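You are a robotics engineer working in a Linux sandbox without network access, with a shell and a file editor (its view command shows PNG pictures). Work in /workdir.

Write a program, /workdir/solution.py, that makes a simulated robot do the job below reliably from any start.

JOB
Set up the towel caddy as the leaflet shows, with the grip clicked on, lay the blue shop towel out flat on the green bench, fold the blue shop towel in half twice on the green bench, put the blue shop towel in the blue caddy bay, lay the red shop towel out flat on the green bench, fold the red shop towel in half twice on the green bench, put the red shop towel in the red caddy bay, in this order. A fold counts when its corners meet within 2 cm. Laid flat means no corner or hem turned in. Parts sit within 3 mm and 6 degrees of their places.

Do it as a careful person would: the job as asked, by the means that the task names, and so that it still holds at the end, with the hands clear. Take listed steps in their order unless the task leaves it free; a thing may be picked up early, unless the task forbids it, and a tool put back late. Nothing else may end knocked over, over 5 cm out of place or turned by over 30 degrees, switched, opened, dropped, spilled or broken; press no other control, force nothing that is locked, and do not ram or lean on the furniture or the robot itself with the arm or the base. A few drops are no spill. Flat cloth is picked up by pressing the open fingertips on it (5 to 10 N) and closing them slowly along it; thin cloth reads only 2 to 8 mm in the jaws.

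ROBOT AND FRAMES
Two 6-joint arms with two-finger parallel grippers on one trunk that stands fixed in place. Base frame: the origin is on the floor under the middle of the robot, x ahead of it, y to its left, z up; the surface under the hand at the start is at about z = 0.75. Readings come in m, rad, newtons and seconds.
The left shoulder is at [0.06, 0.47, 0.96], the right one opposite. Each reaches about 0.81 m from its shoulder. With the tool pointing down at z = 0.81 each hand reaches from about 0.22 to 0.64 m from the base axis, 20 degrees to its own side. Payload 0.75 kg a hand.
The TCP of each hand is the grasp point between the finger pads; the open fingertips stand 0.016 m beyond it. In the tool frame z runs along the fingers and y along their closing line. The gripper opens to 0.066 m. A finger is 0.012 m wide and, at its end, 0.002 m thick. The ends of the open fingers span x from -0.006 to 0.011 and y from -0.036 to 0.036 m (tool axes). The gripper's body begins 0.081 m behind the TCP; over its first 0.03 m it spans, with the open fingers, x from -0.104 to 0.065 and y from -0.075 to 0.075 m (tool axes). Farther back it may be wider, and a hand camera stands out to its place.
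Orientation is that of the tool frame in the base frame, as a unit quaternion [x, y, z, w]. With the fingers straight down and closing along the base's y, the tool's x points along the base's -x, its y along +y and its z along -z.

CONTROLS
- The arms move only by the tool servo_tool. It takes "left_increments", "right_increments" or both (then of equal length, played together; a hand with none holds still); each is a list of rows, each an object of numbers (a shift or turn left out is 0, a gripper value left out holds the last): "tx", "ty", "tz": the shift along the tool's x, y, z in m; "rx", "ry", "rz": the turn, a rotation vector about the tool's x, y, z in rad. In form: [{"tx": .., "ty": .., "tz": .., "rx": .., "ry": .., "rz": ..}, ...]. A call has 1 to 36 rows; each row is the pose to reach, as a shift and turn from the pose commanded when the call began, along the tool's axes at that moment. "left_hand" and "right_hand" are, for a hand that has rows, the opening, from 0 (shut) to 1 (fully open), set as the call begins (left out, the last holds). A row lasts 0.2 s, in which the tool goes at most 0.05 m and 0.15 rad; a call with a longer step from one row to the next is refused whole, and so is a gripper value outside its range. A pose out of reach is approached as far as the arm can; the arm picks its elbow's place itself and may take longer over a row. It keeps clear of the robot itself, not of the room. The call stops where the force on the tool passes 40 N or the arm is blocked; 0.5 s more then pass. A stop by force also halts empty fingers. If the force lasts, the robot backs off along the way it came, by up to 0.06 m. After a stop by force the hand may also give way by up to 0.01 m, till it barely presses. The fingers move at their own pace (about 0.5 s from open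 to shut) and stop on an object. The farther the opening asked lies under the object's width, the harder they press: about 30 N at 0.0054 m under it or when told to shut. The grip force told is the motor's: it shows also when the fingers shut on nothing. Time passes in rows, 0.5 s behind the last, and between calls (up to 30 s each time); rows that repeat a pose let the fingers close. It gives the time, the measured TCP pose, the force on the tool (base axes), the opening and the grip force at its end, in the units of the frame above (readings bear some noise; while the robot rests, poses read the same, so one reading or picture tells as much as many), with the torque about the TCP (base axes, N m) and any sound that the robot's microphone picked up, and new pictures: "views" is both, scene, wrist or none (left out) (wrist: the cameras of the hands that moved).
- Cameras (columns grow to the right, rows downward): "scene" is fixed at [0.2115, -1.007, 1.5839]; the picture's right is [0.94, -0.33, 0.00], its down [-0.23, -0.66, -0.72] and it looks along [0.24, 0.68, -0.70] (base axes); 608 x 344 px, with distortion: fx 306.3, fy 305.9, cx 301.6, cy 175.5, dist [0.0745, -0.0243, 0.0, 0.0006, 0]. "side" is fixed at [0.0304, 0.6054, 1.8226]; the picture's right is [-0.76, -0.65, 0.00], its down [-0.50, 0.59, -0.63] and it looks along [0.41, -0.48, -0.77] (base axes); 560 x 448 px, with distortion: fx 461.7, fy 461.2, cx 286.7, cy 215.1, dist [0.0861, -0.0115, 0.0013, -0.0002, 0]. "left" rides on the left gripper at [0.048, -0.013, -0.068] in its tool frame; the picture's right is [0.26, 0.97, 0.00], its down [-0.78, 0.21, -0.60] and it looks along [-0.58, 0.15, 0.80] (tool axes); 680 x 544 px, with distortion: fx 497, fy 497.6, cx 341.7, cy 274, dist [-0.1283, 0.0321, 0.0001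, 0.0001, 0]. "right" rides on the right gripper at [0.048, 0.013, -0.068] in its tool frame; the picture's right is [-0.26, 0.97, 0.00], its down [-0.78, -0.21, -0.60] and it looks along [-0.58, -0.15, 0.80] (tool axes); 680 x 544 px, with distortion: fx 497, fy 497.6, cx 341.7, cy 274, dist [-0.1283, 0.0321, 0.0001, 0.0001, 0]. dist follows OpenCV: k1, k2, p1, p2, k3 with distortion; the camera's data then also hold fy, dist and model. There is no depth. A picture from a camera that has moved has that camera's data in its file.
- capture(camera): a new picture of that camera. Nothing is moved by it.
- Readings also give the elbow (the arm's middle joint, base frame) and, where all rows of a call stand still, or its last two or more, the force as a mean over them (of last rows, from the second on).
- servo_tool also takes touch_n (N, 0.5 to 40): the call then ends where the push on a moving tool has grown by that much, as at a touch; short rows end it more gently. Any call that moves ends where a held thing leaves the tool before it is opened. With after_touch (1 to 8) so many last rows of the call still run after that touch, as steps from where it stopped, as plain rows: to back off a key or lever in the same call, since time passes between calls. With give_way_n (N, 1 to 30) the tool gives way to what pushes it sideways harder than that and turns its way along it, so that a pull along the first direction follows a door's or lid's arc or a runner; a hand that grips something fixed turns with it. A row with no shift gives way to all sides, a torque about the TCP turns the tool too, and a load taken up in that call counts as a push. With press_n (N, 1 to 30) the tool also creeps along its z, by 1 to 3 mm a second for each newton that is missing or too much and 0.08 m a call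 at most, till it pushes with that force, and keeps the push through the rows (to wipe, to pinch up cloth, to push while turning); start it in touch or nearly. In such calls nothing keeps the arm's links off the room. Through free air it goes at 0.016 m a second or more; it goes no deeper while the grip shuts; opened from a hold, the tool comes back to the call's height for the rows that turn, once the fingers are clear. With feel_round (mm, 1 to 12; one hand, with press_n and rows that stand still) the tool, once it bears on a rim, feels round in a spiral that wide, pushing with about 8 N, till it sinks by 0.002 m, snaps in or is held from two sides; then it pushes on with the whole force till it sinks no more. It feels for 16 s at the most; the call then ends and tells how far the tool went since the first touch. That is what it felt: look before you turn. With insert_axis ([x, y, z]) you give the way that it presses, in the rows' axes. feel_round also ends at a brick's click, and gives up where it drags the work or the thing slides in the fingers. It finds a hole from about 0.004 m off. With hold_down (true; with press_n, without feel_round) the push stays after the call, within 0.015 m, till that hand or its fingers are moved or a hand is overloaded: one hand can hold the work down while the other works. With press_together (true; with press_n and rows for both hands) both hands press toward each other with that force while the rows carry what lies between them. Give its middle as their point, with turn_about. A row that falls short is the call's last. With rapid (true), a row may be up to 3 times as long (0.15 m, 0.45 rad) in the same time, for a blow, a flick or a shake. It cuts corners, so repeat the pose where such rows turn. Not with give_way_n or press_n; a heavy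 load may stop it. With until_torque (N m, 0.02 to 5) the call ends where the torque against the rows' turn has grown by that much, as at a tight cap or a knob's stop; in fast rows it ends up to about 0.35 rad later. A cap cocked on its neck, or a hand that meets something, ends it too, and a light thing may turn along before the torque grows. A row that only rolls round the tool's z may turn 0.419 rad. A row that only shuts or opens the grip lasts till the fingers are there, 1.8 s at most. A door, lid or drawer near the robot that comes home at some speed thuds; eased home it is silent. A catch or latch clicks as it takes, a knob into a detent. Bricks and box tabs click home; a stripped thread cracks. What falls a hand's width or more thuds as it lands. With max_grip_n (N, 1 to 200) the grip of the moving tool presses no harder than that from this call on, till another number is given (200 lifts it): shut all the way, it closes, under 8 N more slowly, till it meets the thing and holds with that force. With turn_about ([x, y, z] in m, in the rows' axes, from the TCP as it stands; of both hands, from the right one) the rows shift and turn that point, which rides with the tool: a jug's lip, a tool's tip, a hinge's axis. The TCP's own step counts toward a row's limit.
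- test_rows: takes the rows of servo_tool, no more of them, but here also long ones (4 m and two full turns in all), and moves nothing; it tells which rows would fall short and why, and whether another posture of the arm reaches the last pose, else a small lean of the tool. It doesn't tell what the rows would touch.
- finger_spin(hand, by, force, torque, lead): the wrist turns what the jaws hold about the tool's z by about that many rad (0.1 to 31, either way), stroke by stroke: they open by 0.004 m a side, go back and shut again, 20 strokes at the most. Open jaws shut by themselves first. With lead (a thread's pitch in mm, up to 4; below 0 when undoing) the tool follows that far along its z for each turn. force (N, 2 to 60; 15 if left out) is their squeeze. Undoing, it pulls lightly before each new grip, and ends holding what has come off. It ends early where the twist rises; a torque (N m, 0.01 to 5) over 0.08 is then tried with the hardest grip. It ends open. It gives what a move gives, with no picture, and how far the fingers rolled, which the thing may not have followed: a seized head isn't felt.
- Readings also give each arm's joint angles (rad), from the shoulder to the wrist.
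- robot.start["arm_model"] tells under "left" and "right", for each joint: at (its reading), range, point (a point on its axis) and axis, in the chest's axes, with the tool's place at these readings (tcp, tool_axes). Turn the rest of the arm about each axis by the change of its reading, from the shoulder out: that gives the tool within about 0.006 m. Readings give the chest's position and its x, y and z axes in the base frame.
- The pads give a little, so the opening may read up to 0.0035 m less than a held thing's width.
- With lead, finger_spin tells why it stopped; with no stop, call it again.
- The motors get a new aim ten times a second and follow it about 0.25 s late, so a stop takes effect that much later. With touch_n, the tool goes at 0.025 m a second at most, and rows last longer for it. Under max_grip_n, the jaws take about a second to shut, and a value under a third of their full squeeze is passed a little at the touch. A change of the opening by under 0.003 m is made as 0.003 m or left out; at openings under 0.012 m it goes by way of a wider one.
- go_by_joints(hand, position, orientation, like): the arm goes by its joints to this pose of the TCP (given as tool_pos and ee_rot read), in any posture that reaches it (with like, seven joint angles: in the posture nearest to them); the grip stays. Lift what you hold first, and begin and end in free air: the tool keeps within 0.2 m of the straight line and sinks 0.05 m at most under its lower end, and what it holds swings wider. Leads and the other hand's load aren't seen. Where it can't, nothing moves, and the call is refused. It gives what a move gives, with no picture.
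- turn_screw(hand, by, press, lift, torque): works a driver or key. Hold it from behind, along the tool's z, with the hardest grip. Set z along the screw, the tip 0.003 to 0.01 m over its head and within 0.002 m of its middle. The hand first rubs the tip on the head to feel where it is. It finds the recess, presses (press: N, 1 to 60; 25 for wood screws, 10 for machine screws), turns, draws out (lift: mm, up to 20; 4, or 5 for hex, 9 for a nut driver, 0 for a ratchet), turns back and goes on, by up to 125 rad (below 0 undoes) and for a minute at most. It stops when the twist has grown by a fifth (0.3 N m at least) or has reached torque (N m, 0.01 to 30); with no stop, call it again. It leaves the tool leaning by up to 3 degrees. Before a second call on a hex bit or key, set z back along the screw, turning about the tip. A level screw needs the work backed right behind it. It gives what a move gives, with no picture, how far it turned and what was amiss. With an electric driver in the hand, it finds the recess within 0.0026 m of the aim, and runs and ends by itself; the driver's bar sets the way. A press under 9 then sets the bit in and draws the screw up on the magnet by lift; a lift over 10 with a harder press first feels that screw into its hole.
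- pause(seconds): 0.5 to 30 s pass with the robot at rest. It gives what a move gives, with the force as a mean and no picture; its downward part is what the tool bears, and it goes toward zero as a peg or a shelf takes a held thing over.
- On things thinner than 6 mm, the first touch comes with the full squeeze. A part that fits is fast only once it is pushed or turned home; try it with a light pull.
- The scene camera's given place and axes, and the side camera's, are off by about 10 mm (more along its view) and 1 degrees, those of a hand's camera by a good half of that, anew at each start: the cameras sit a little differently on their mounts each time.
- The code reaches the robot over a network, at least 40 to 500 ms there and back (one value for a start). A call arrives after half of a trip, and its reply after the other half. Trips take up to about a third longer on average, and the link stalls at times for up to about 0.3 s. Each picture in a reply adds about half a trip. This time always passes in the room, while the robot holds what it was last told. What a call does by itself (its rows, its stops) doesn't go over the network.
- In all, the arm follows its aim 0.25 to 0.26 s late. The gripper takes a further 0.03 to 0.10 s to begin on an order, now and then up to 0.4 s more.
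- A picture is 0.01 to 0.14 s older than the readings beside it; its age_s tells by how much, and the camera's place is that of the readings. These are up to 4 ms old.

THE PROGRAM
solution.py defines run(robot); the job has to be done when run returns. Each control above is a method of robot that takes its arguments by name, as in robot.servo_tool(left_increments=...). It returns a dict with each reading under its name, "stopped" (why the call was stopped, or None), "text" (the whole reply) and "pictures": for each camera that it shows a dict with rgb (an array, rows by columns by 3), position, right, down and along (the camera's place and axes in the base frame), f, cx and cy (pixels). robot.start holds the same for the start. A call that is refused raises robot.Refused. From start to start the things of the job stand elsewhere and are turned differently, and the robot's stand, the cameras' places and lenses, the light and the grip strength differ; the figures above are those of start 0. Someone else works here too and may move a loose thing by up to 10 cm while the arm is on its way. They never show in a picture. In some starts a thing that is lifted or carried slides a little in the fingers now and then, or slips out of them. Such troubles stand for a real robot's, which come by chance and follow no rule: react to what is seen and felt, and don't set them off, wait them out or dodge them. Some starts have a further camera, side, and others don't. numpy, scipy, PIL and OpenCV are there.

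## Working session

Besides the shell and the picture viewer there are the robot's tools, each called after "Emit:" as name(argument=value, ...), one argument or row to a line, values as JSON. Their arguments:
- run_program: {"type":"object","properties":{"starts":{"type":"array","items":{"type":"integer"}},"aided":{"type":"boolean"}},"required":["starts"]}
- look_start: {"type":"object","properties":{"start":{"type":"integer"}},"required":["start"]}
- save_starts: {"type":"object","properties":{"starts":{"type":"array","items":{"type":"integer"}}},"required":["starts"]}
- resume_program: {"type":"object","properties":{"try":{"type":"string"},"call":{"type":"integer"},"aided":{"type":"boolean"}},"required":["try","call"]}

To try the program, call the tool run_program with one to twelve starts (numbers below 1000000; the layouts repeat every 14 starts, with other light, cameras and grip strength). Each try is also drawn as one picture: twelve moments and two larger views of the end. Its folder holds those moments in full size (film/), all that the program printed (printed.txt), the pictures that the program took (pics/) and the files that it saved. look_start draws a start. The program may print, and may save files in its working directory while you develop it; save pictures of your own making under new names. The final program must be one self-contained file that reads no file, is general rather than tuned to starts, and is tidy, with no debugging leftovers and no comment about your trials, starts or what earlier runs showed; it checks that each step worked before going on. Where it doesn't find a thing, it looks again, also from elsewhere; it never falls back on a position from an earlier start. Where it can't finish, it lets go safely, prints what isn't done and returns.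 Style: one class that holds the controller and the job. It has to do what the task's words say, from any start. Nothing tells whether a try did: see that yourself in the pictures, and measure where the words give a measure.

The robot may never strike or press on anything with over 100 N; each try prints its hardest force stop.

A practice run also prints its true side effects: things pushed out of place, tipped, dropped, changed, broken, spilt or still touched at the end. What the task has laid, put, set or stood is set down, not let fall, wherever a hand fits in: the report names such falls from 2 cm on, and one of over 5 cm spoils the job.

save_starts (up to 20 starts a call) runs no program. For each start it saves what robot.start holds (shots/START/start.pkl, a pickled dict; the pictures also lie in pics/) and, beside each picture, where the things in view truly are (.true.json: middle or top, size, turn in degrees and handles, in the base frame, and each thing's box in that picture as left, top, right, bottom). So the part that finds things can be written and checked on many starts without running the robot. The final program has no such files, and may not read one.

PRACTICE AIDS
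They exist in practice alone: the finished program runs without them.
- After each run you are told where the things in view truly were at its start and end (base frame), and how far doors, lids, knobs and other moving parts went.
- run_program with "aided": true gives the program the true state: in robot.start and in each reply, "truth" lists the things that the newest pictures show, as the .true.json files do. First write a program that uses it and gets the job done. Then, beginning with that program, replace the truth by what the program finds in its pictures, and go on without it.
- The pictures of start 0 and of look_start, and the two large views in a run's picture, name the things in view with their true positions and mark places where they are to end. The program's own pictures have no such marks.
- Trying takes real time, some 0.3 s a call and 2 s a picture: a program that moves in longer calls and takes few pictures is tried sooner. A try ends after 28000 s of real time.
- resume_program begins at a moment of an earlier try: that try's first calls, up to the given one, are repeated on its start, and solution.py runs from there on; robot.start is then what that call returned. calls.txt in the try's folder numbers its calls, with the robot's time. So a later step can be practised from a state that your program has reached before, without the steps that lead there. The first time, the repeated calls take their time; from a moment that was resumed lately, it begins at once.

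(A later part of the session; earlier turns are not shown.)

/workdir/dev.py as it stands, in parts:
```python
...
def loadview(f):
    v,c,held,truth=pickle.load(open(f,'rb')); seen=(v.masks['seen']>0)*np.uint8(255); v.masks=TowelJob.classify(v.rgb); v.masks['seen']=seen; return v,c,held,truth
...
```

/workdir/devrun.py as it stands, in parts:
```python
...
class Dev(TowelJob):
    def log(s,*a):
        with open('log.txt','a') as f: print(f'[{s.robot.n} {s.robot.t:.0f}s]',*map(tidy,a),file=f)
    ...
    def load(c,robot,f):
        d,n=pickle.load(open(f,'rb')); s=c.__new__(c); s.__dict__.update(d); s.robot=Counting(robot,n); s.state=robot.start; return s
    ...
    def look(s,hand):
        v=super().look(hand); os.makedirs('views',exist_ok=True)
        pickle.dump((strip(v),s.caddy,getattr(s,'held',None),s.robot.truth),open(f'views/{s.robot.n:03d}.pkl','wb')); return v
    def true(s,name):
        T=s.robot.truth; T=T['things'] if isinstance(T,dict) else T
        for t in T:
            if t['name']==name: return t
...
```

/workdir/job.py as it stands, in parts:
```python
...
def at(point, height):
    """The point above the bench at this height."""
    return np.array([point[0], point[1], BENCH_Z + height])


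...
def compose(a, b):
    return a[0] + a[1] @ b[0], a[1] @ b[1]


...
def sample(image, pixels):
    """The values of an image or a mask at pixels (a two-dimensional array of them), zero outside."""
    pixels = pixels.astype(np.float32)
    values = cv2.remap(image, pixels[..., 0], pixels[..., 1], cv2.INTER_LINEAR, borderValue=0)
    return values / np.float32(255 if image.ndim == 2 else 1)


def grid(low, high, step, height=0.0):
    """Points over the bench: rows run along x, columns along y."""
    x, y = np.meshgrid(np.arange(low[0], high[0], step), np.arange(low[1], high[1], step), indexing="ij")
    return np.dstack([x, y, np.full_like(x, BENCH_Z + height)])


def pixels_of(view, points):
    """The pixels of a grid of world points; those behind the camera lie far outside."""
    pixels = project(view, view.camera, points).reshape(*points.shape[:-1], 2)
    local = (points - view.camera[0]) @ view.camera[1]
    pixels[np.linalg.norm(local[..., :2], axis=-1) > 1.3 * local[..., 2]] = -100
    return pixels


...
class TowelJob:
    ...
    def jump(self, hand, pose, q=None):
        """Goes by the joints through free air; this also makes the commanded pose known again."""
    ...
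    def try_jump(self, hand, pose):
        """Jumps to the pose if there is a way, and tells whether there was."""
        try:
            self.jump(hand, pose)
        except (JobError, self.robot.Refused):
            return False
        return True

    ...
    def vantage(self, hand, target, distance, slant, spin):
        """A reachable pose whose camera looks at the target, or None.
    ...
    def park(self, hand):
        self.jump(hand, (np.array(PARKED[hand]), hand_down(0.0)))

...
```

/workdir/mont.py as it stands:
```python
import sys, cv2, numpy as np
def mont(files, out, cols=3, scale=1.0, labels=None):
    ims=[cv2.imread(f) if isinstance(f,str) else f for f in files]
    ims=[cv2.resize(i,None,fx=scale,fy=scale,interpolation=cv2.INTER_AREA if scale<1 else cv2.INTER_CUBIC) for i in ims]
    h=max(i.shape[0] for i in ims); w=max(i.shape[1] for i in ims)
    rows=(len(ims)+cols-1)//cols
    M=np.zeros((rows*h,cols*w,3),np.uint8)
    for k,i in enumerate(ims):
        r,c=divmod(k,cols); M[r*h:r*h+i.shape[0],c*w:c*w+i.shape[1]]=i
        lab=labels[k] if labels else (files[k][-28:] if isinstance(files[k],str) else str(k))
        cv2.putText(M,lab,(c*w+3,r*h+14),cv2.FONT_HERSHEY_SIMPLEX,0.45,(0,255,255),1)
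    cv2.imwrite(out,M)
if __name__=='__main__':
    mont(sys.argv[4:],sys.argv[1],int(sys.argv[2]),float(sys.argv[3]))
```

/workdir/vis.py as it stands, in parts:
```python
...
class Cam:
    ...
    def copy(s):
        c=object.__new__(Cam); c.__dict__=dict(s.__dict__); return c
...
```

```bash
cd /workdir && cat devrun.py dev.py build.py; cat solution.py | tail -60
```

```text
import sys,pickle,time,os; sys.path.insert(0,'/workdir')
from job import *
import job
np.set_printoptions(linewidth=200,suppress=True,precision=4,legacy='1.25')
r=np.radians
SKIP=('left_','right_','chest','time_s','stops so','left joints allow','right joints allow')
class Counting:
    """robot proxy that counts calls"""
    def __init__(s,robot,n=0): s._r=robot; s.n=n; s.start=robot.start; s.Refused=robot.Refused; s.truth=None; s.t=0
    def __getattr__(s,k):
        f=getattr(s._r,k)
        def g(*a,**kw):
            s.n+=1; o=f(*a,**kw)
            if o.get('truth'): s.truth=o['truth']
            s.t=o.get('time_s',s.t)
            odd=[l[:400] for l in o.get('text','').split('\n') if l and not l.startswith(SKIP)]
            if odd and k not in ('capture','test_rows'): print(f'[{s.n}] TEXT',odd,file=open('log.txt','a'))
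            return o
        return g
def tidy(x):
    if isinstance(x,np.ndarray): return tidy(x.tolist())
    if isinstance(x,(list,tuple)): return [tidy(y) for y in x]
    if isinstance(x,dict): return {k:tidy(y) for k,y in x.items()}
    if isinstance(x,(float,np.floating)): return float(f'{x:.3g}') if abs(x)<1 and abs(x)>=5e-4 else round(float(x),1)
    return x
class Dev(TowelJob):
    def log(s,*a):
        with open('log.txt','a') as f: print(f'[{s.robot.n} {s.robot.t:.0f}s]',*map(tidy,a),file=f)
    def save(s,name):
        d={k:v for k,v in s.__dict__.items() if k not in ('robot','state')}
        pickle.dump((d,s.robot.n),open(name+'.pkl','wb')); s.log('saved',name,'call',s.robot.n)
    @classmethod
    def load(c,robot,f):
        d,n=pickle.load(open(f,'rb')); s=c.__new__(c); s.__dict__.update(d); s.robot=Counting(robot,n); s.state=robot.start; return s
    def follow(s,paths,*a,**k):
        o=super().follow(paths,*a,**k)
        m={h:gap(p[-1],s.pose(h)) for h,p in paths.items()}
        if o or any(np.abs(x[:3]).max()>.005 for x in m.values()): s.log('MISS',o,{h:(x[:3]*1000).round().tolist() for h,x in m.items()})
        return o
    def rel(s,pose):
        p=compose(invert(s.caddy),pose); return (p[0]*1000).round(1).tolist(),np.degrees(turn_of(p[1])).round(1).tolist()
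    def txt(s): return txt(s)
    def mark(s,part): s.save(part.name.replace(' ','_'))
    def look(s,hand):
        v=super().look(hand); os.makedirs('views',exist_ok=True)
        pickle.dump((strip(v),s.caddy,getattr(s,'held',None),s.robot.truth),open(f'views/{s.robot.n:03d}.pkl','wb')); return v
    def true(s,name):
        T=s.robot.truth; T=T['things'] if isinstance(T,dict) else T
        for t in T:
            if t['name']==name: return t
import traceback
def guarded(f):
    def run(robot):
        try: f(robot)
        except Exception:
            open('log.txt','a').write(traceback.format_exc()); print('FAILED see log')
    return run
def tw(s,c='blue',cam='side'):
    o=s.robot.capture(camera=cam); t=s.true(c+' shop towel')
    s.log(c,t and (t['own_corners'],t['lies_open'],t['top_z'])); return t
def tip_pose(point,R,h=0.0):
    return (at(point,h)-R@[0.0039,0,0.0155],R)
def pinch(s,grips,opening=0.5,force=7,**kw):
    s.move({h:(p[0]+0.03*UP,p[1]) for h,p in grips.items()},grip={h:opening for h in grips})
    paths={h:[(p[0]+z*UP,p[1]) for z in (0.018,0.008,0.002,0,0,0,0)] for h,p in grips.items()}
    s.follow(paths,forces={h:np.outer([0,0,0,.4,.8,1,1],-force*UP) for h in grips})
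    for h in grips: s.log(h,'pressed',gap(grips[h],s.pose(h))*1000,s.state[h+'_contact_force'])
    s.hold(list(grips),1,grip={h:0 for h in grips},**kw)
    for h in grips: s.log(h,'shut',gap(grips[h],s.pose(h))*1000,s.width(h),s.state[h+'_gripper_force'])
def ortho(views,centre,half=0.24,step=0.0008,h=0.001):
    G=grid(np.array(centre[:2])-half,np.array(centre[:2])+half,step,h); acc=0; w=0
    for v in views:
        px=pixels_of(v,G); m=(sample(v.masks['seen'],px)>0.99)*(1.0 if v is views[0] else 1e-3)+1e-7; acc=acc+sample(v.rgb,px)*m[...,None]; w=w+m
    return np.ascontiguousarray(np.clip(acc/w[...,None],0,255).astype(np.uint8)[::-1,::-1,::-1])
def snap(s,hand,centre,c='blue',d=0.42,half=0.24,two=False):
    centre=at(centre,0); V=[]
    for spin in (None,np.pi/2*(1 if hand=='right' else -1))[:1+two]:
        s.jump(hand,s.vantage(hand,centre,d,spin)); V.append(s.look(hand))
    step=half/300; im=ortho(V,centre,half,step); t=s.robot.truth and s.true(c+' shop towel')
    if t:
        s.log(c,t['own_corners'],t['lies_open'],t['top_z'])
        for k,p in enumerate(t['own_corners']):
            u=(int((centre[1]+half-p[1])/step),int((centre[0]+half-p[0])/step)); cv2.circle(im,u,3,(0,255,255),1); cv2.putText(im,str(k),(u[0]+6,u[1]),0,0.4,(0,255,255))
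    cv2.imwrite(f'o_{s.robot.n:03d}.png',im); return t
def corners(s,c='blue'):
    C=np.array(s.true(c+' shop towel')['own_corners']); C[:,2]=.75; return C
def two(x,z,half,yc=0.0,lean=0,pitch=10):
    """both hands holding a hem along y, closing along x; lean>0: fingers point to +x. x,z are of the fingertips"""
    out={}
    for h,sd in (('left',1),('right',-1)):
        R=turn([0,-r(lean),0])@hand_down(-sd*np.pi/2,r(pitch)); out[h]=tip_pose([x,yc+sd*half],R,z)
    return out
def seq(*L): return {h:[l[h] for l in L] for h in L[0]}
def hemgrips(A,B,inward,inset=0.016,w=0.03,out=0.004,pitch=10):
    """A left corner, B right corner"""
    G={}; e=unit(B-A); n=np.cross(UP,e); n*=np.sign(n@inward)
    for h,P,d in (('left',A,e),('right',B,-e)):
        G[h]=tip_pose(P+d*inset+n*(w/2-out),hand_down(bearing(d),r(pitch)))
    return G
def scoop(s,h,edge_pt,n,R0,w=0.036,out=0.008,tilt=0,force=4,steps=4,still=1.0,log=True):
    """edge_pt on the hem, n inward. R0 vertical hand with tool y along +-n. tilt>0: fingers point inward."""
    R=turn(np.cross(n,UP)*r(tilt))@R0; y=R[:,1]*np.sign(R[:,1]@n)
    def at_width(wk):
        outer=at(edge_pt,0)+n*(-out+(w-wk)*(0.5+0.5*still)*np.cos(r(tilt)))
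        return (outer+y*wk/2-R@[.0039,0,.0155]+UP*.002*np.sin(r(tilt)),R)
    P=at_width(w); s.jump(h,(P[0]+.08*UP,R)); s.move({h:(P[0]+0.03*UP,R)},grip={h:w/JAW})
    s.follow({h:[(P[0]+z*UP,R) for z in (0.018,0.008,0.002,0,0,0)]},forces={h:np.outer([0,0,0,.4,.8,1],-force*UP)})
    s.log('pressed',gap(P,s.pose(h))[:3]*1000)
    if log: s.look(h)
    for wk in np.linspace(w,0.006,steps+1)[1:]:
        P=at_width(wk); s.follow({h:[P]},forces={h:-force*UP},grip={h:wk/JAW if wk>.0061 else 0},max_grip_n=30)
        if log and wk<w*.6 and wk>.0061: s.look(h)
    s.log('shut',gap(P,s.pose(h))[:3]*1000,s.width(h),s.state[h+'_gripper_force'])
    if log: s.look(h)
    return P
def tip_of(P): return P[0]+P[1]@[.0039,0,.0155]
def arc(P,d,D,lean=0,end=.008,pitch=0):
    out=[]
    for f,hh in ((.1,.11),(.3,.29),(.5,.40),(.7,.31),(.87,.16),(.97,.05),(1,0)):
        R=turn(np.cross(UP,d)*r(lean)*max(0,2*f-1))@P[1]@turn([0,-r(pitch)*min(1,2*f),0])
        out.append(tip_pose(tip_of(P)+d*D*f,R,hh*D+end*f))
    return out
def aim(s,hand,target,d,az,tilt,spin0=None):
    """tool pose whose camera looks at target from distance d, looking toward bearing az, tilt from vertical"""
    arm=s.arms[hand]; best=None
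    for spin in sorted(np.arange(-3.1,3.15,.15),key=lambda a:abs(wrap(a-(spin0 or 0)))):
        R=turn(-tilt*heading(az+np.pi/2))@turn([0,0,az+spin+np.pi/2])@np.diag([1.,-1,-1])
        P=compose((target-d*R[:,2],R),invert(arm.mount)); q=s.posture(hand,P,.1)
        body=P[0]+np.array(list(itertools.product((-.105,.07),(-.075,.075),(-.081,-.14))))@P[1].T
        tips=P[0]+np.array([[0,.036,.016],[0,-.036,.016]])@P[1].T
        if q is not None and s.clear_of_room(P) and body[:,2].min()>.835 and tips[:,2].min()>.80 and P[0][0]>.2: return P
def strip(v):
    import copy; w=copy.copy(v); w.rgb=np.clip(v.rgb,0,255).astype(np.uint8); w.masks={'seen':v.masks['seen']>0}; return w
def txt(s): return [l[:200] for l in s.state['text'].split('\n') if l and not l.startswith(SKIP)]
def cp(s,u,v,z,yaw=0,pitch=0):
    R=hand_down(r(yaw),r(pitch)); return compose(s.caddy,(np.array([u,v,z])/1000-R@[.0039,0,.0155],R))
def where(s,h='right'): return (tip_of(compose(invert(s.caddy),s.pose(h)))*1000).round(1)
def tr(s,*names):
    s.robot.capture(camera='side')
    for n in names:
        t=s.true(n); c=s.true('towel caddy'); s.log(n,t and ((np.array(t['centre'])-[*c['centre'][:2],.75])@turn([0,0,r(c['yaw']+90)])*1000,t['yaw']-c['yaw'],t['tilt'],t['foot_top_z']),c['centre'],c['yaw'])
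X=np.array([1.,0,0]); Y=np.array([0,1.,0])
def pat(s,h,p,force=8,yaw=0,pitch=0,z=.002):
    P=tip_pose(p,hand_down(r(yaw),r(pitch)),z)
    s.jump(h,raised(P,.07)); s.move({h:raised(P,.03)},grip={h:0})
    s.follow({h:[raised(P,z) for z in (.018,.008,.002,0,0,0,0)]},forces={h:np.outer([0,0,0,.4,.8,1,1],-force*UP)})
    s.log('pat',gap(P,s.pose(h))[:3]*1000); s.move({h:raised(P,.07)})
def cs(s,c='blue'):
    t=tw(s,c); C=np.array(t['own_corners']); return C
def slide(s,h,p0,yaw0,p1,yaw1,force=3,n=14,opening=1.0,z=.002):
    P=tip_pose(p0,hand_down(r(yaw0)),z); Q=tip_pose(p1,hand_down(r(yaw1)),z)
    s.jump(h,raised(P,.07)); s.move({h:raised(P,.03)},grip={h:opening})
    s.follow({h:[raised(P,z) for z in (.018,.008,.002,0,0)]},forces={h:np.outer([0,0,0,.5,1],-force*UP)})
    s.log('down',gap(P,s.pose(h))[:3]*1000)
    s.follow({h:[blend(P,Q,k/n) for k in range(1,n+1)]+[Q]},forces={h:-force*UP})
    s.log('slid',gap(Q,s.pose(h))*1000); s.move({h:raised(Q,.07)})
def low(point,R,h=0.0):
    """tool pose with the fingertips' middle over point and their lowest corner at height h"""
    P=tip_pose(point,R,h); return raised(P,.005*abs(R[2,0]))
def scoop2(s,G,n,w=0.036,out=0.008,tilt=4,force=4,steps=4,jump=True):
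    """G: hand -> (point on hem, R0)"""
    def at_width(h,wk):
        R=turn(np.cross(n,UP)*r(tilt))@G[h][1]
        return low(G[h][0]+n*(-out+w-wk/2),R,wk/2*np.sin(r(tilt)))
    P={h:at_width(h,w) for h in G}
    if jump:
        for h in G: s.jump(h,nudge(P[h],np.r_[0,.03*(1 if h=='left' else -1),.08,0,0,0]))
    s.move({h:raised(P[h],.03) for h in G},grip={h:w/JAW for h in G})
    s.follow({h:[raised(P[h],z) for z in (0.018,0.008,0.002,0,0,0)] for h in G},forces={h:np.outer([0,0,0,.4,.8,1],-force*UP) for h in G})
    s.log('pressed',[gap(P[h],s.pose(h))[:3]*1000 for h in G])
    for wk in np.linspace(w,0.006,steps+1)[1:]:
        P={h:at_width(h,wk) for h in G}; s.follow({h:[P[h]] for h in G},forces={h:-force*UP for h in G},grip={h:wk/JAW if wk>.0061 else 0 for h in G},max_grip_n=30)
    s.hold(list(G),2)
    s.log('shut',[(gap(P[h],s.pose(h))[:3]*1000,s.width(h)) for h in G])
    return P
def arc2(P,T,lean=20,end=.008,shape=((.1,.11),(.3,.29),(.5,.40),(.7,.31),(.87,.16),(.97,.05),(1,0))):
    a=tip_of(P); d=np.r_[(T-a)[:2],0]; D=np.linalg.norm(d)
    return [low(a+d*f,turn(np.cross(UP,d/D)*r(lean)*max(0,2*f-1))@P[1],hh*D+end*f) for f,hh in shape]
import sys,pickle,time,json,glob,os; sys.path.insert(0,'/workdir')
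from job import *
from mont import mont
np.set_printoptions(linewidth=200,suppress=True,precision=1)
r=np.radians
class Fake:
    def __init__(s,st): s.start=pickle.load(open(f'/workdir/shots/{st}/start.pkl','rb'))
def loadpic(f):
    p=json.load(open(f[:-4]+'.json')); p['rgb']=cv2.imread(f)[:,:,::-1].copy(); return p
def bgr(v,sc=1,gamma=1):
    im=np.clip(255*(np.maximum(v.rgb[:,:,::-1],0)/255)**gamma,0,255).astype(np.uint8)
    return cv2.resize(im,None,fx=sc,fy=sc,interpolation=cv2.INTER_CUBIC) if sc!=1 else np.ascontiguousarray(im)
def drawsegs(v,thing,segs,im,sc=1,col=(0,255,0)):
    cam=compose(invert(thing),v.camera)
    for a,b in segs:
        P=np.linspace(a,b,12)
        if ((P-cam[0])@cam[1][:,2]).min()<0.02: continue
        uv=(project(v,cam,P)+0.5)*sc-0.5
        cv2.polylines(im,[(uv*16).round().astype(np.int32)],False,col,1,cv2.LINE_AA,4)
    return im
def rect(u0,u1,v0,v1,z):
    P=[(u0,v0,z),(u1,v0,z),(u1,v1,z),(u0,v1,z)]; return [(np.array(P[i]),np.array(P[(i+1)%4])) for i in range(4)]
def box(u0,u1,v0,v1,z0,z1):
    return rect(u0,u1,v0,v1,z0)+rect(u0,u1,v0,v1,z1)+[(np.array([u,v,z0]),np.array([u,v,z1])) for u in (u0,u1) for v in (v0,v1)]
rot=lambda im: cv2.rotate(im,cv2.ROTATE_180)
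def true_caddy(st):
    t=[t for t in json.load(open(f'/workdir/shots/{st%14}/pics/000_right.true.json'))['things'] if t['name']=='towel caddy'][0]
    return (np.array([*t['centre'][:2],0.75]),turn([0,0,r(t['yaw']+90)]))
def view_of(s,f,width=0.066):
    h='left' if 'left' in f.split('/')[-1] else 'right'
    p=loadpic(f); tool=compose(s.read_camera(p),invert(s.arms[h].read_mount)); q=s.posture(h,tool,-0.3)
    s.state=dict(s.state); s.state[h+'_joint angles']=np.insert(q,2,0); s.state[h+'_tool_pos']=tool[0]; s.state[h+'_ee_rot']=Rotation.from_matrix(tool[1]).as_quat(); s.state[h+'_gripper_width']=width
    return s.make_view(h,p)
def plane(v,cam,origin,ax,ay,xr,yr,sc=6,lab='',gamma=.7,tick=10):
    """rectified image of the plane origin+x*ax+y*ay (mm ranges), cam in same frame"""
    xs=np.arange(xr[0],xr[1],1/sc); ys=np.arange(yr[1],yr[0],-1/sc); X,Y=np.meshgrid(xs,ys)
    P=np.array(origin)/1000+(X[...,None]*np.array(ax)+Y[...,None]*np.array(ay))/1000
    px=project(v,cam,P).reshape(*X.shape,2).astype(np.float32)
    im=cv2.remap(v.rgb.astype(np.float32),px[...,0],px[...,1],cv2.INTER_CUBIC); im=np.ascontiguousarray(np.clip(255*(np.maximum(im,0)/200)**gamma,0,255).astype(np.uint8)[:,:,::-1])
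    for x in range(int(np.ceil(xr[0]/tick))*tick,int(xr[1]),tick):
        for y in range(int(np.ceil(yr[0]/tick))*tick,int(yr[1]),tick):
            cv2.drawMarker(im,(int((x-xr[0])*sc),int((yr[1]-y)*sc)),(255,255,0),cv2.MARKER_CROSS,5)
        cv2.putText(im,str(x),(int((x-xr[0])*sc)-8,im.shape[0]-3),0,.35,(255,255,255))
    for y in range(int(np.ceil(yr[0]/tick))*tick,int(yr[1]),tick): cv2.putText(im,str(y),(1,int((yr[1]-y)*sc)+4),0,.35,(255,255,255))
    return im
def loadview(f):
    v,c,held,truth=pickle.load(open(f,'rb')); seen=(v.masks['seen']>0)*np.uint8(255); v.masks=TowelJob.classify(v.rgb); v.masks['seen']=seen; return v,c,held,truth
def drawpart(v,part,pose,im,col=(0,255,0)):
    cam=compose(invert(pose),v.camera); return drawsegs(v,pose,[(l.points[0],l.points[-1]) for l in TowelJob.part_edges(part,cam[0])],im,1,col)
import glob,sys
src=''.join(open(f).read() for f in sorted(glob.glob('/workdir/src/p*.py')))
open('/workdir/job.py','w').write(src)
if len(sys.argv)>1: open('/workdir/solution.py','w').write(src)
import sys; sys.path.insert(0,'/workdir')
from devrun import *
@guarded
def run(robot):
    s=Dev.load(robot,'/workdir/runs/029_start0/fold2.pkl'); h='right'
    slide(s,h,[.33,0.005],45,[.33,-.0],-47,n=14); C=cs(s)
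    snap(s,'right',[.33,0.0],half=.15,d=.3)
    ys=C[:,1].max()-.142; xm=C[:,0].mean()+.064*np.sign(.33-C[:,0].mean()); s.log(xm,ys)
    P=scoop2(s,{h:(np.array([xm,ys,0]),hand_down(0))},Y,w=.042,tilt=6)[h]; s.look(h)
    T=tip_of(P); R=hand_down(0)
    s.move({h:[tip_pose(T+Y*.015,R,.04),tip_pose(T+Y*.05,R,.10),tip_pose(T+Y*.08,R,.16)]},speed=.1); s.log(s.width(h)); tw(s); s.look(h)
    s.jump('left',(np.array([.47,.19,.87]),hand_down(r(-135),r(40)))); s.look('left'); s.park('left')
    s.move({h:[tip_pose(T+Y*.07,R,.13),tip_pose(T+Y*.03,R,.09),tip_pose(T-Y*.02,R,.05),tip_pose(T-Y*.06,R,.02),tip_pose(T-Y*.08,R,.008)]},speed=.1); tw(s); s.look(h)
    s.hold([h],2,grip={h:.6}); s.move({h:s.pose(h)[0]+[0,0,.1]}); s.hold([h],1,grip={h:1})
    snap(s,'right',[.33,-0.07],half=.15,d=.3); s.park('right')
```

```bash
cd /workdir && ls runs | tr '\n' ' '; ls v | tr '\n' ' '; cat so.py sw.py sh.py lg.sh mont.py; cat dry.py | head -60; python3 - <<'E'
import json
t=json.load(open('/workdir/shots/0/pics/000_side.true.json'))
for x in t['things']:
    if 'towel' in x['name'] and 'caddy' not in x['name']: print(x)
E
```

```text
002_start0 003_start0 004_start0 004_start1 004_start2 005_start0 005_start3 005_start7 006_start0 006_start3 006_start7 007_start0 007_start5 007_start9 008_start0 008_start5 008_start9 009_start0 010_start0 011_start0 012_start0 013_start0 014_start0 015_start0 016_start0 017_start0 018_start0 019_start0 020_start0 021_start11 022_start0 023_start0 024_start0 025_start10 025_start11 025_start4 026_start0 026_start15 026_start16 026_start17 026_start19 026_start20 026_start21 026_start22 026_start23 026_start26 026_start27 026_start39 027_start0 028_start0 029_start0 030_start0 a.png b.png scenes.png import sys,glob,os,cv2
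from mont import mont
fs=sum([sorted(glob.glob(f'/workdir/runs/{k}*/o_*.png')) for k in sys.argv[1].split(',')],[])
if len(sys.argv)>4: fs=eval('fs['+sys.argv[4]+']')
mont(fs,'/workdir/v/a.png',int(sys.argv[2]),float(sys.argv[3]),[f.split('/')[-2][:3]+f.split('/')[-2][9:]+' '+os.path.basename(f)[2:-4] for f in fs]); print(len(fs))
from dev import *
d=glob.glob(f'runs/{sys.argv[1]}*')[0]
fs=[f for f in sorted(glob.glob(d+'/pics/*.png')) if ('left' in f or 'right' in f) and '000_' not in f]
fs=eval('fs['+sys.argv[4]+']') if len(sys.argv)>4 else fs
os_=sorted(glob.glob(d+'/o_*.png'))
ims=[rot(cv2.imread(f)) for f in fs]+[cv2.resize(cv2.imread(f),(544,544)) for f in os_]
ims=[cv2.copyMakeBorder(i,0,0,0,680-i.shape[1],0) for i in ims]
mont(ims,'v/a.png',int(sys.argv[2]),float(sys.argv[3]),[os.path.basename(f)[:-4] for f in fs+os_])
import sys,glob,cv2,os
from mont import mont
# usage: sh.py run cols scale [pattern or slice]
d=glob.glob(f'/workdir/runs/{sys.argv[1]}*')[0]; fs=[f for f in sorted(glob.glob(d+'/pics/*.png'))]
fs=[f for f in fs if not os.path.basename(f).startswith('000_')]
if len(sys.argv)>4:
    a=sys.argv[4]
    fs=eval('fs['+a+']') if ':' in a else [fs[int(i)] for i in a.split(',')] if a[0] in '-0123456789' else [f for f in fs if a in os.path.basename(f)]
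ims=[cv2.imread(f) for f in fs]; ims=[cv2.rotate(i,cv2.ROTATE_180) if ('left' in f or 'right' in f) else i for i,f in zip(ims,fs)]
ims=[cv2.resize(i,(680,int(680*i.shape[0]/i.shape[1]))) for i in ims]; ims=[cv2.copyMakeBorder(i,0,max(0,544-i.shape[0]),0,0,0) for i in ims]
mont(ims,'/workdir/v/a.png',int(sys.argv[2]),float(sys.argv[3]),[os.path.basename(f)[:-4] for f in fs]); print(len(fs))
#!/bin/bash
# lg.sh RUN pattern [width]
for d in /workdir/runs/$1*; do echo "== $(basename $d)"; grep -E "${2:-.}" $d/log.txt | cut -c1-${3:-220}; done
import sys, cv2, numpy as np
def mont(files, out, cols=3, scale=1.0, labels=None):
    ims=[cv2.imread(f) if isinstance(f,str) else f for f in files]
    ims=[cv2.resize(i,None,fx=scale,fy=scale,interpolation=cv2.INTER_AREA if scale<1 else cv2.INTER_CUBIC) for i in ims]
    h=max(i.shape[0] for i in ims); w=max(i.shape[1] for i in ims)
    rows=(len(ims)+cols-1)//cols
    M=np.zeros((rows*h,cols*w,3),np.uint8)
    for k,i in enumerate(ims):
        r,c=divmod(k,cols); M[r*h:r*h+i.shape[0],c*w:c*w+i.shape[1]]=i
        lab=labels[k] if labels else (files[k][-28:] if isinstance(files[k],str) else str(k))
        cv2.putText(M,lab,(c*w+3,r*h+14),cv2.FONT_HERSHEY_SIMPLEX,0.45,(0,255,255),1)
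    cv2.imwrite(out,M)
if __name__=='__main__':
    mont(sys.argv[4:],sys.argv[1],int(sys.argv[2]),float(sys.argv[3]))
"""kinematic dry run of solution.py: python3 dry.py [truth json corners]"""
import sys,os,pickle,json,runpy,shutil; sys.path.insert(0,'/workdir')
from job import *
class Refused(Exception): pass
class Dry:
    Refused=Refused
    def __init__(s):
        s.start=dict(pickle.load(open('/workdir/shots/0/start.pkl','rb'))); s.k=TowelJob(s); s.st=dict(s.start); s.t=0
        s.truth=json.load(open('/workdir/shots/0/pics/000_side.true.json'))['things']
        if len(sys.argv)>1:
            for t in s.truth:
                if 'shop towel' in t['name']: t['own_corners']=eval(sys.argv[1])
        s.cmd={h:s.k.read_pose(h) for h in HANDS}; s.q={h:s.k.joints(h) for h in HANDS}
    def put(s,h,p,seed=None):
        q,m=s.k.inverse(h,p,s.q[h] if seed is None else seed); s.q[h]=q; s.cmd[h]=p
        s.st[h+'_tool_pos']=list(p[0]); s.st[h+'_ee_rot']=list(Rotation.from_matrix(p[1]).as_quat()); s.st[h+'_joint angles']=list(np.insert(q,2,0))
    def out(s): s.st.update(stopped=None,time_s=s.t,truth=s.truth,text=''); return dict(s.st)
    def go_by_joints(s,hand,position,orientation,like):
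        s.put(hand,(np.array(position),Rotation.from_quat(orientation).as_matrix()),np.array(like)[JOINTS]); s.t+=2; return s.out()
    def servo_tool(s,**k):
        for h in HANDS:
            c=s.cmd[h]
            for r in k.get(h+'_increments',[]): s.put(h,compose(c,(np.array([r['tx'],r['ty'],r['tz']]),turn([r['rx'],r['ry'],r['rz']]))))
            if h+'_hand' in k: s.st[h+'_gripper_width']=max(.002,k[h+'_hand']*JAW)
        s.t+=0.8+0.2*max(len(k.get(h+'_increments',[])) for h in HANDS); return s.out()
    def pause(s,seconds): s.t+=seconds; return s.out()
    def capture(s,camera):
        p=dict(s.start['pictures'][camera])
        if camera in HANDS:
            c=compose(s.cmd[camera],s.k.arms[camera].read_mount); p.update(position=c[0],right=c[1][:,0],down=c[1][:,1],along=c[1][:,2])
        return dict(pictures={camera:p},truth=s.truth,stopped=None)
shutil.rmtree('/tmp/dry',ignore_errors=True); os.makedirs('/tmp/dry'); os.chdir('/tmp/dry')
R=Dry(); runpy.run_path('/workdir/solution.py')['run'](R); print('dry done',R.t)
L=open('log.txt').read() if os.path.exists('log.txt') else ''
if 'Traceback' in L: print('\n'.join(l[:220] for l in L[L.index('Traceback'):].split('\n') if '~^' not in l and '^^' not in l))
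{'name': 'blue shop towel', 'centre': [0.297, 0.231, 0.768], 'corners': [[0.311, 0.111, 0.751], [0.3, 0.345, 0.757], [0.255, 0.323, 0.759], [0.245, 0.111, 0.751]], 'top_z': 0.808, 'own_corners': [[0.32, 0.31, 0.751], [0.263, 0.245, 0.751], [0.245, 0.111, 0.751], [0.38, 0.222, 0.751]], 'lies_open': 0.24, 'box': [269, 320, 322, 400]}
{'name': 'red shop towel', 'centre': [0.499, 0.257, 0.767], 'corners': [[0.546, 0.196, 0.77], [0.596, 0.307, 0.756], [0.478, 0.359, 0.751], [0.396, 0.22, 0.752]], 'top_z': 0.797, 'own_corners': [[0.396, 0.22, 0.752], [0.456, 0.223, 0.751], [0.594, 0.3, 0.751], [0.478, 0.359, 0.751]], 'lies_open': 0.28, 'box': [192, 282, 274, 351]}
```

View /workdir/start0/pics/000_side.png

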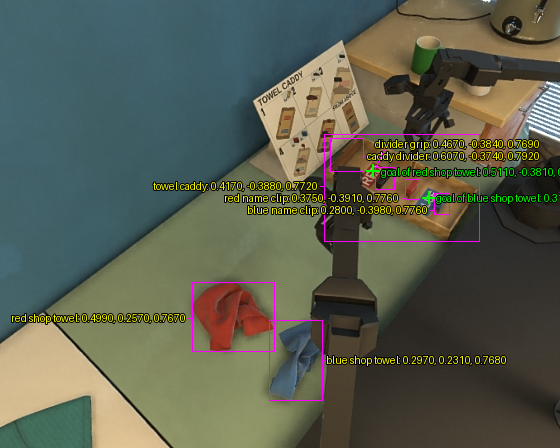

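```bash
cd /workdir && python3 so.py 010,011,012,013,014,015 4 0.6; ls runs/009_start0 runs/010_start0 runs/010_start0/pics | head -60
```

```text
4
runs/009_start0:
cal.pkl
calls.txt
film
film.png
log.txt
pics
printed.txt
solution.py

runs/010_start0:
a.pkl
calls.txt
film
film.png
log.txt
pics
printed.txt
solution.py

runs/010_start0/pics:
057_left.json
057_left.png
058_side.json
058_side.png
061_left.json
061_left.png
062_side.json
062_side.png
065_left.json
065_left.png
066_right.json
066_right.png
067_side.json
067_side.png
068_scene.json
068_scene.png
```

View /workdir/v/a.png

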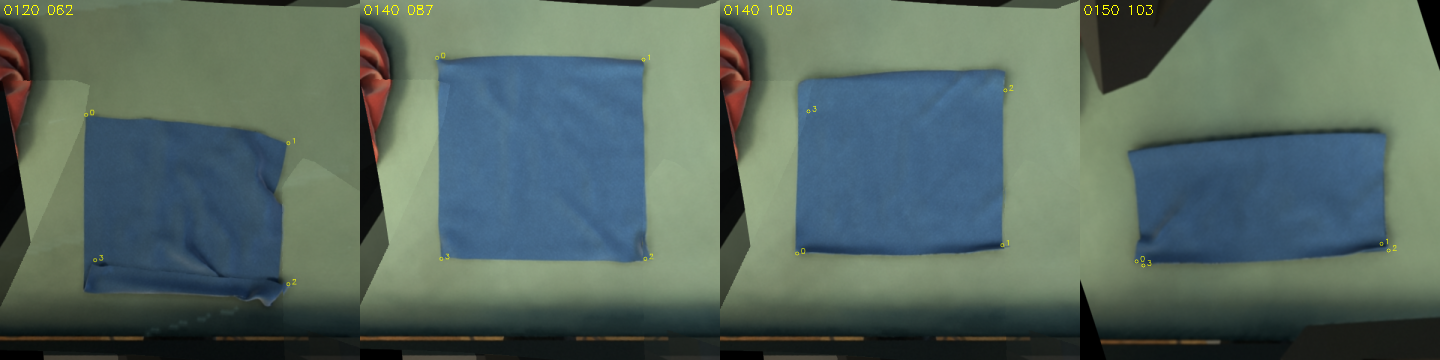

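```bash
cd /workdir && python3 build.py && python3 - <<'E'
import re
s=open('devrun.py').read()
s=s.replace("""    for spin in (None,np.pi/2*(1 if hand=='right' else -1))[:1+two]:
        s.jump(hand,s.vantage(hand,centre,d,spin)); V.append(s.look(hand))""","""    for spin in (3,-1.5 if hand=='right' else 1.5)[:1+two]:
        s.jump(hand,s.vantage(hand,centre,d,(0,0),spin)); V.append(s.look(hand))""")
open('devrun.py','w').write(s)
E
cat runs/012_start0/solution.py; cat runs/014_start0/solution.py
cat > solution.py <<'E'
import sys; sys.path.insert(0,'/workdir')
from devrun import *
@guarded
def run(robot):
    s=Dev.load(robot,'/workdir/runs/026_start0/cal.pkl'); h='left'
    for c in ([.30,.23],[.50,.27]):
        for slant,spin in (((.45,0),3),((-.25,.42),-1),((-.25,-.42),1),((0,0),3)):
            P=s.vantage(h,at(c,0),.34,slant,spin)
            s.log(c,slant,spin,P is not None and (P[0],compose(P,s.arms[h].mount)[0]))
            if P is not None and s.try_jump(h,P): s.look(h)
    s.park(h)
E
ls runs/026_start0
```

```text
import sys; sys.path.insert(0,'/workdir')
from devrun import *
@guarded
def run(robot):
    s=Dev.load(robot,'/workdir/runs/009_start0/cal.pkl')
    A=np.array([.38,.222,0]); B=np.array([.245,.111,0])
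    # left takes A, and drags it so that both corners come into the shared space
    R=hand_down(r(0)); P=tip_pose(A+0.022*heading(r(180)),R)
    s.jump('left',(P[0]+.12*UP,R)); 
    RB=hand_down(r(60),r(20)); PB=tip_pose(B+0.022*heading(r(40)),RB)
    pinch(s,{'left':P},0.45,max_grip_n=30)
    s.move({'left':[P[0]+.04*UP,P[0]+[0.0,0,.06]]})
    s.move({'left':(P[0]+[0.0,0,.06],hand_down(r(-20),r(10),r(-20)))})
    s.jump('right',(PB[0]+[0,-.05,.12],RB))
    pinch(s,{'right':PB},0.45,max_grip_n=30)
    s.move({'right':PB[0]+.05*UP})
    def both(x,z,half,yc=-0.01,pitch=0):
        return {'left':(np.array([x,yc+half,z]),hand_down(r(-45),r(pitch))),'right':(np.array([x,yc-half,z]),hand_down(r(45),r(pitch)))}
    def seq(*L): return {h:[l[h] for l in L] for h in HANDS}
    s.move(seq(both(.33,.9,.105,.08,10),both(.36,1.06,.11,0,25),both(.48,1.06,.12,-0.01,30)),rest=3); tw(s); s.log(s.width('left'),s.width('right'))
    s.save('up')
    s.move(seq(both(.5,1.02,.122,pitch=30),both(.45,.93,.122,pitch=15),both(.36,.83,.122),both(.28,.785,.122),both(.25,.772,.122)),speed=0.15); tw(s)
    s.hold(HANDS,3,grip={h:.5 for h in HANDS}); s.move({h:s.pose(h)[0]+.12*UP for h in HANDS},grip={h:.5 for h in HANDS})
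    s.hold(HANDS,1,grip={h:1 for h in HANDS})
    s.park('right'); snap(s,'left',[.38,0],two=True); s.park('left'); s.save('flat')
import sys; sys.path.insert(0,'/workdir')
from devrun import *
@guarded
def run(robot):
    s=Dev.load(robot,'/workdir/runs/012_start0/flat.pkl'); tw(s); C=corners(s)
    X=np.array([1.,0,0])
    def grab(G,w=0.03):
        for h in G: s.jump(h,(G[h][0]+.1*UP,G[h][1]))
        pinch(s,G,w/JAW,force=5,max_grip_n=30)
    def drop(d):
        s.hold(HANDS,3,grip={h:.3 for h in HANDS}); s.move({h:[s.pose(h)[0]+d*.03+.015*UP,s.pose(h)[0]+d*.04+.1*UP] for h in HANDS}); s.hold(HANDS,1,grip={h:1 for h in HANDS})
        s.park('right'); snap(s,'left',[.38,0],two=True); s.park('left')
    grab(hemgrips(C[0],C[1],-X)); s.look('left'); s.look('right')
    s.move(seq(two(.43,.06,.12),two(.33,.22,.121),two(.27,.31,.122)),rest=3); s.look('left'); s.look('right'); tw(s)
    s.move(seq(two(.23,.28,.122),two(.25,.22,.122),two(.31,.13,.122),two(.40,.05,.122),two(.46,.02,.122),two(.52,.006,.122)),speed=.15); s.look('left'); s.look('right'); tw(s)
    drop(X); s.save('flat2'); C=corners(s)
    grab(hemgrips(C[0],C[1],-X)); s.look('left'); s.look('right')
    s.move(seq(two(.46,.06,.12),two(.42,.22,.121),two(.45,.31,.122,lean=20),two(.58,.31,.122,lean=35)),rest=3); tw(s)
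    s.move(seq(two(.58,.26,.122,lean=35),two(.55,.20,.122,lean=35),two(.49,.12,.122,lean=35),two(.40,.05,.122,lean=35),two(.30,.02,.122,lean=35),two(.24,.006,.122,lean=35)),speed=.15); s.look('left'); s.look('right'); tw(s)
    drop(-X); s.save('flat3')
blue_clip.pkl
caddy.pkl
cal.pkl
calls.txt
divider.pkl
film
film.png
grip.pkl
log.txt
pics
printed.txt
red_clip.pkl
solution.py
views
```

Emit:
resume_program(
  try="026_start0",
  call=33,
  aided=true,
)

```text
start 0: the program ran to its end; ended at 149 s after 17 calls; force stops 0; side effects: none; picture: runs/031_start0/film.png
truly, at the start (base frame, m): towel caddy middle [0.417, -0.388, 0.772], turned -86.0 degrees; caddy divider middle [0.607, -0.374, 0.792], turned -86.0 degrees; blue name clip middle [0.28, -0.398, 0.776], turned -86.0 degrees; red name clip middle [0.375, -0.391, 0.776], turned -86.0 degrees; divider grip middle [0.467, -0.384, 0.769], turned -86.0 degrees; blue shop towel middle [0.297, 0.231, 0.768], its own corners [[0.32, 0.31, 0.751], [0.263, 0.245, 0.751], [0.245, 0.111, 0.751], [0.38, 0.222, 0.751]], 24% lying open; green bench top [0.52, -0.05, 0.75], turned -90.0 degrees; blue caddy bay top [0.318, -0.395, 0.756], turned -86.0 degrees; red shop towel middle [0.499, 0.257, 0.767], its own corners [[0.396, 0.22, 0.752], [0.456, 0.223, 0.751], [0.594, 0.3, 0.751], [0.478, 0.359, 0.751]], 28% lying open; red caddy bay top [0.511, -0.381, 0.756], turned -86.0 degrees
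truly, at the end (base frame, m): towel caddy middle [0.417, -0.388, 0.772], turned -86.0 degrees; caddy divider middle [0.607, -0.374, 0.792], turned -86.0 degrees; blue name clip middle [0.28, -0.398, 0.776], turned -86.0 degrees; red name clip middle [0.375, -0.391, 0.776], turned -86.0 degrees; divider grip middle [0.467, -0.384, 0.769], turned -86.0 degrees; blue shop towel middle [0.297, 0.231, 0.768], its own corners [[0.32, 0.31, 0.751], [0.263, 0.245, 0.751], [0.245, 0.111, 0.751], [0.38, 0.222, 0.751]], 24% lying open; green bench top [0.52, -0.05, 0.75], turned -90.0 degrees; blue caddy bay top [0.318, -0.395, 0.756], turned -86.0 degrees; red shop towel middle [0.499, 0.257, 0.767], its own corners [[0.396, 0.22, 0.752], [0.456, 0.223, 0.751], [0.594, 0.3, 0.751], [0.478, 0.359, 0.751]], 28% lying open; red caddy bay top [0.511, -0.381, 0.756], turned -86.0 degrees; mug middle [0.39, -0.77, 0.972], turned -120.0 degrees; mug middle [0.57, -0.75, 0.972], turned -160.0 degrees
```

```bash
cd /workdir && cat runs/031_start0/log.txt; python3 - <<'E'
from dev import *
ims=[]
for k,f in enumerate(sorted(glob.glob('runs/031_start0/views/*.pkl'))):
    v,c,_,T=loadview(f); cen=np.array([.30,.23]) if k<4 else np.array([.5,.27]); half=.15; step=.0006
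    G=grid(cen-half,cen+half,step,0.001); px=pixels_of(v,G)
    im=np.clip(sample(v.rgb,px)*1.3,0,255).astype(np.uint8)[::-1,::-1,::-1].copy()
    ims.append(im)
mont(ims,'v/a.png',4,0.9)
E
```

```text
[33 0s] [0.3, 0.23] [0.45, 0] 3 [[0.373, 0.155, 0.989], [0.399, 0.131, 1.1]]
[35 121s] [0.3, 0.23] [-0.25, 0.42] -1 [[0.33, 0.339, 0.985], [0.337, 0.375, 1.1]]
[37 126s] [0.3, 0.23] [-0.25, -0.42] 1 [[0.19, 0.205, 0.985], [0.155, 0.193, 1.1]]
[39 129s] [0.3, 0.23] [0, 0] 3 [[0.297, 0.23, 1.0], [0.3, 0.23, 1.1]]
[41 132s] [0.5, 0.27] [0.45, 0] 3 [[0.576, 0.234, 0.997], [0.602, 0.224, 1.1]]
[43 135s] [0.5, 0.27] [-0.25, 0.42] -1 [[0.49, 0.383, 0.985], [0.484, 0.418, 1.1]]
[45 139s] [0.5, 0.27] [-0.25, -0.42] 1 [[0.406, 0.207, 0.985], [0.377, 0.185, 1.1]]
[47 143s] [0.5, 0.27] [0, 0] 3 [[0.497, 0.269, 1.0], [0.5, 0.27, 1.1]]
```

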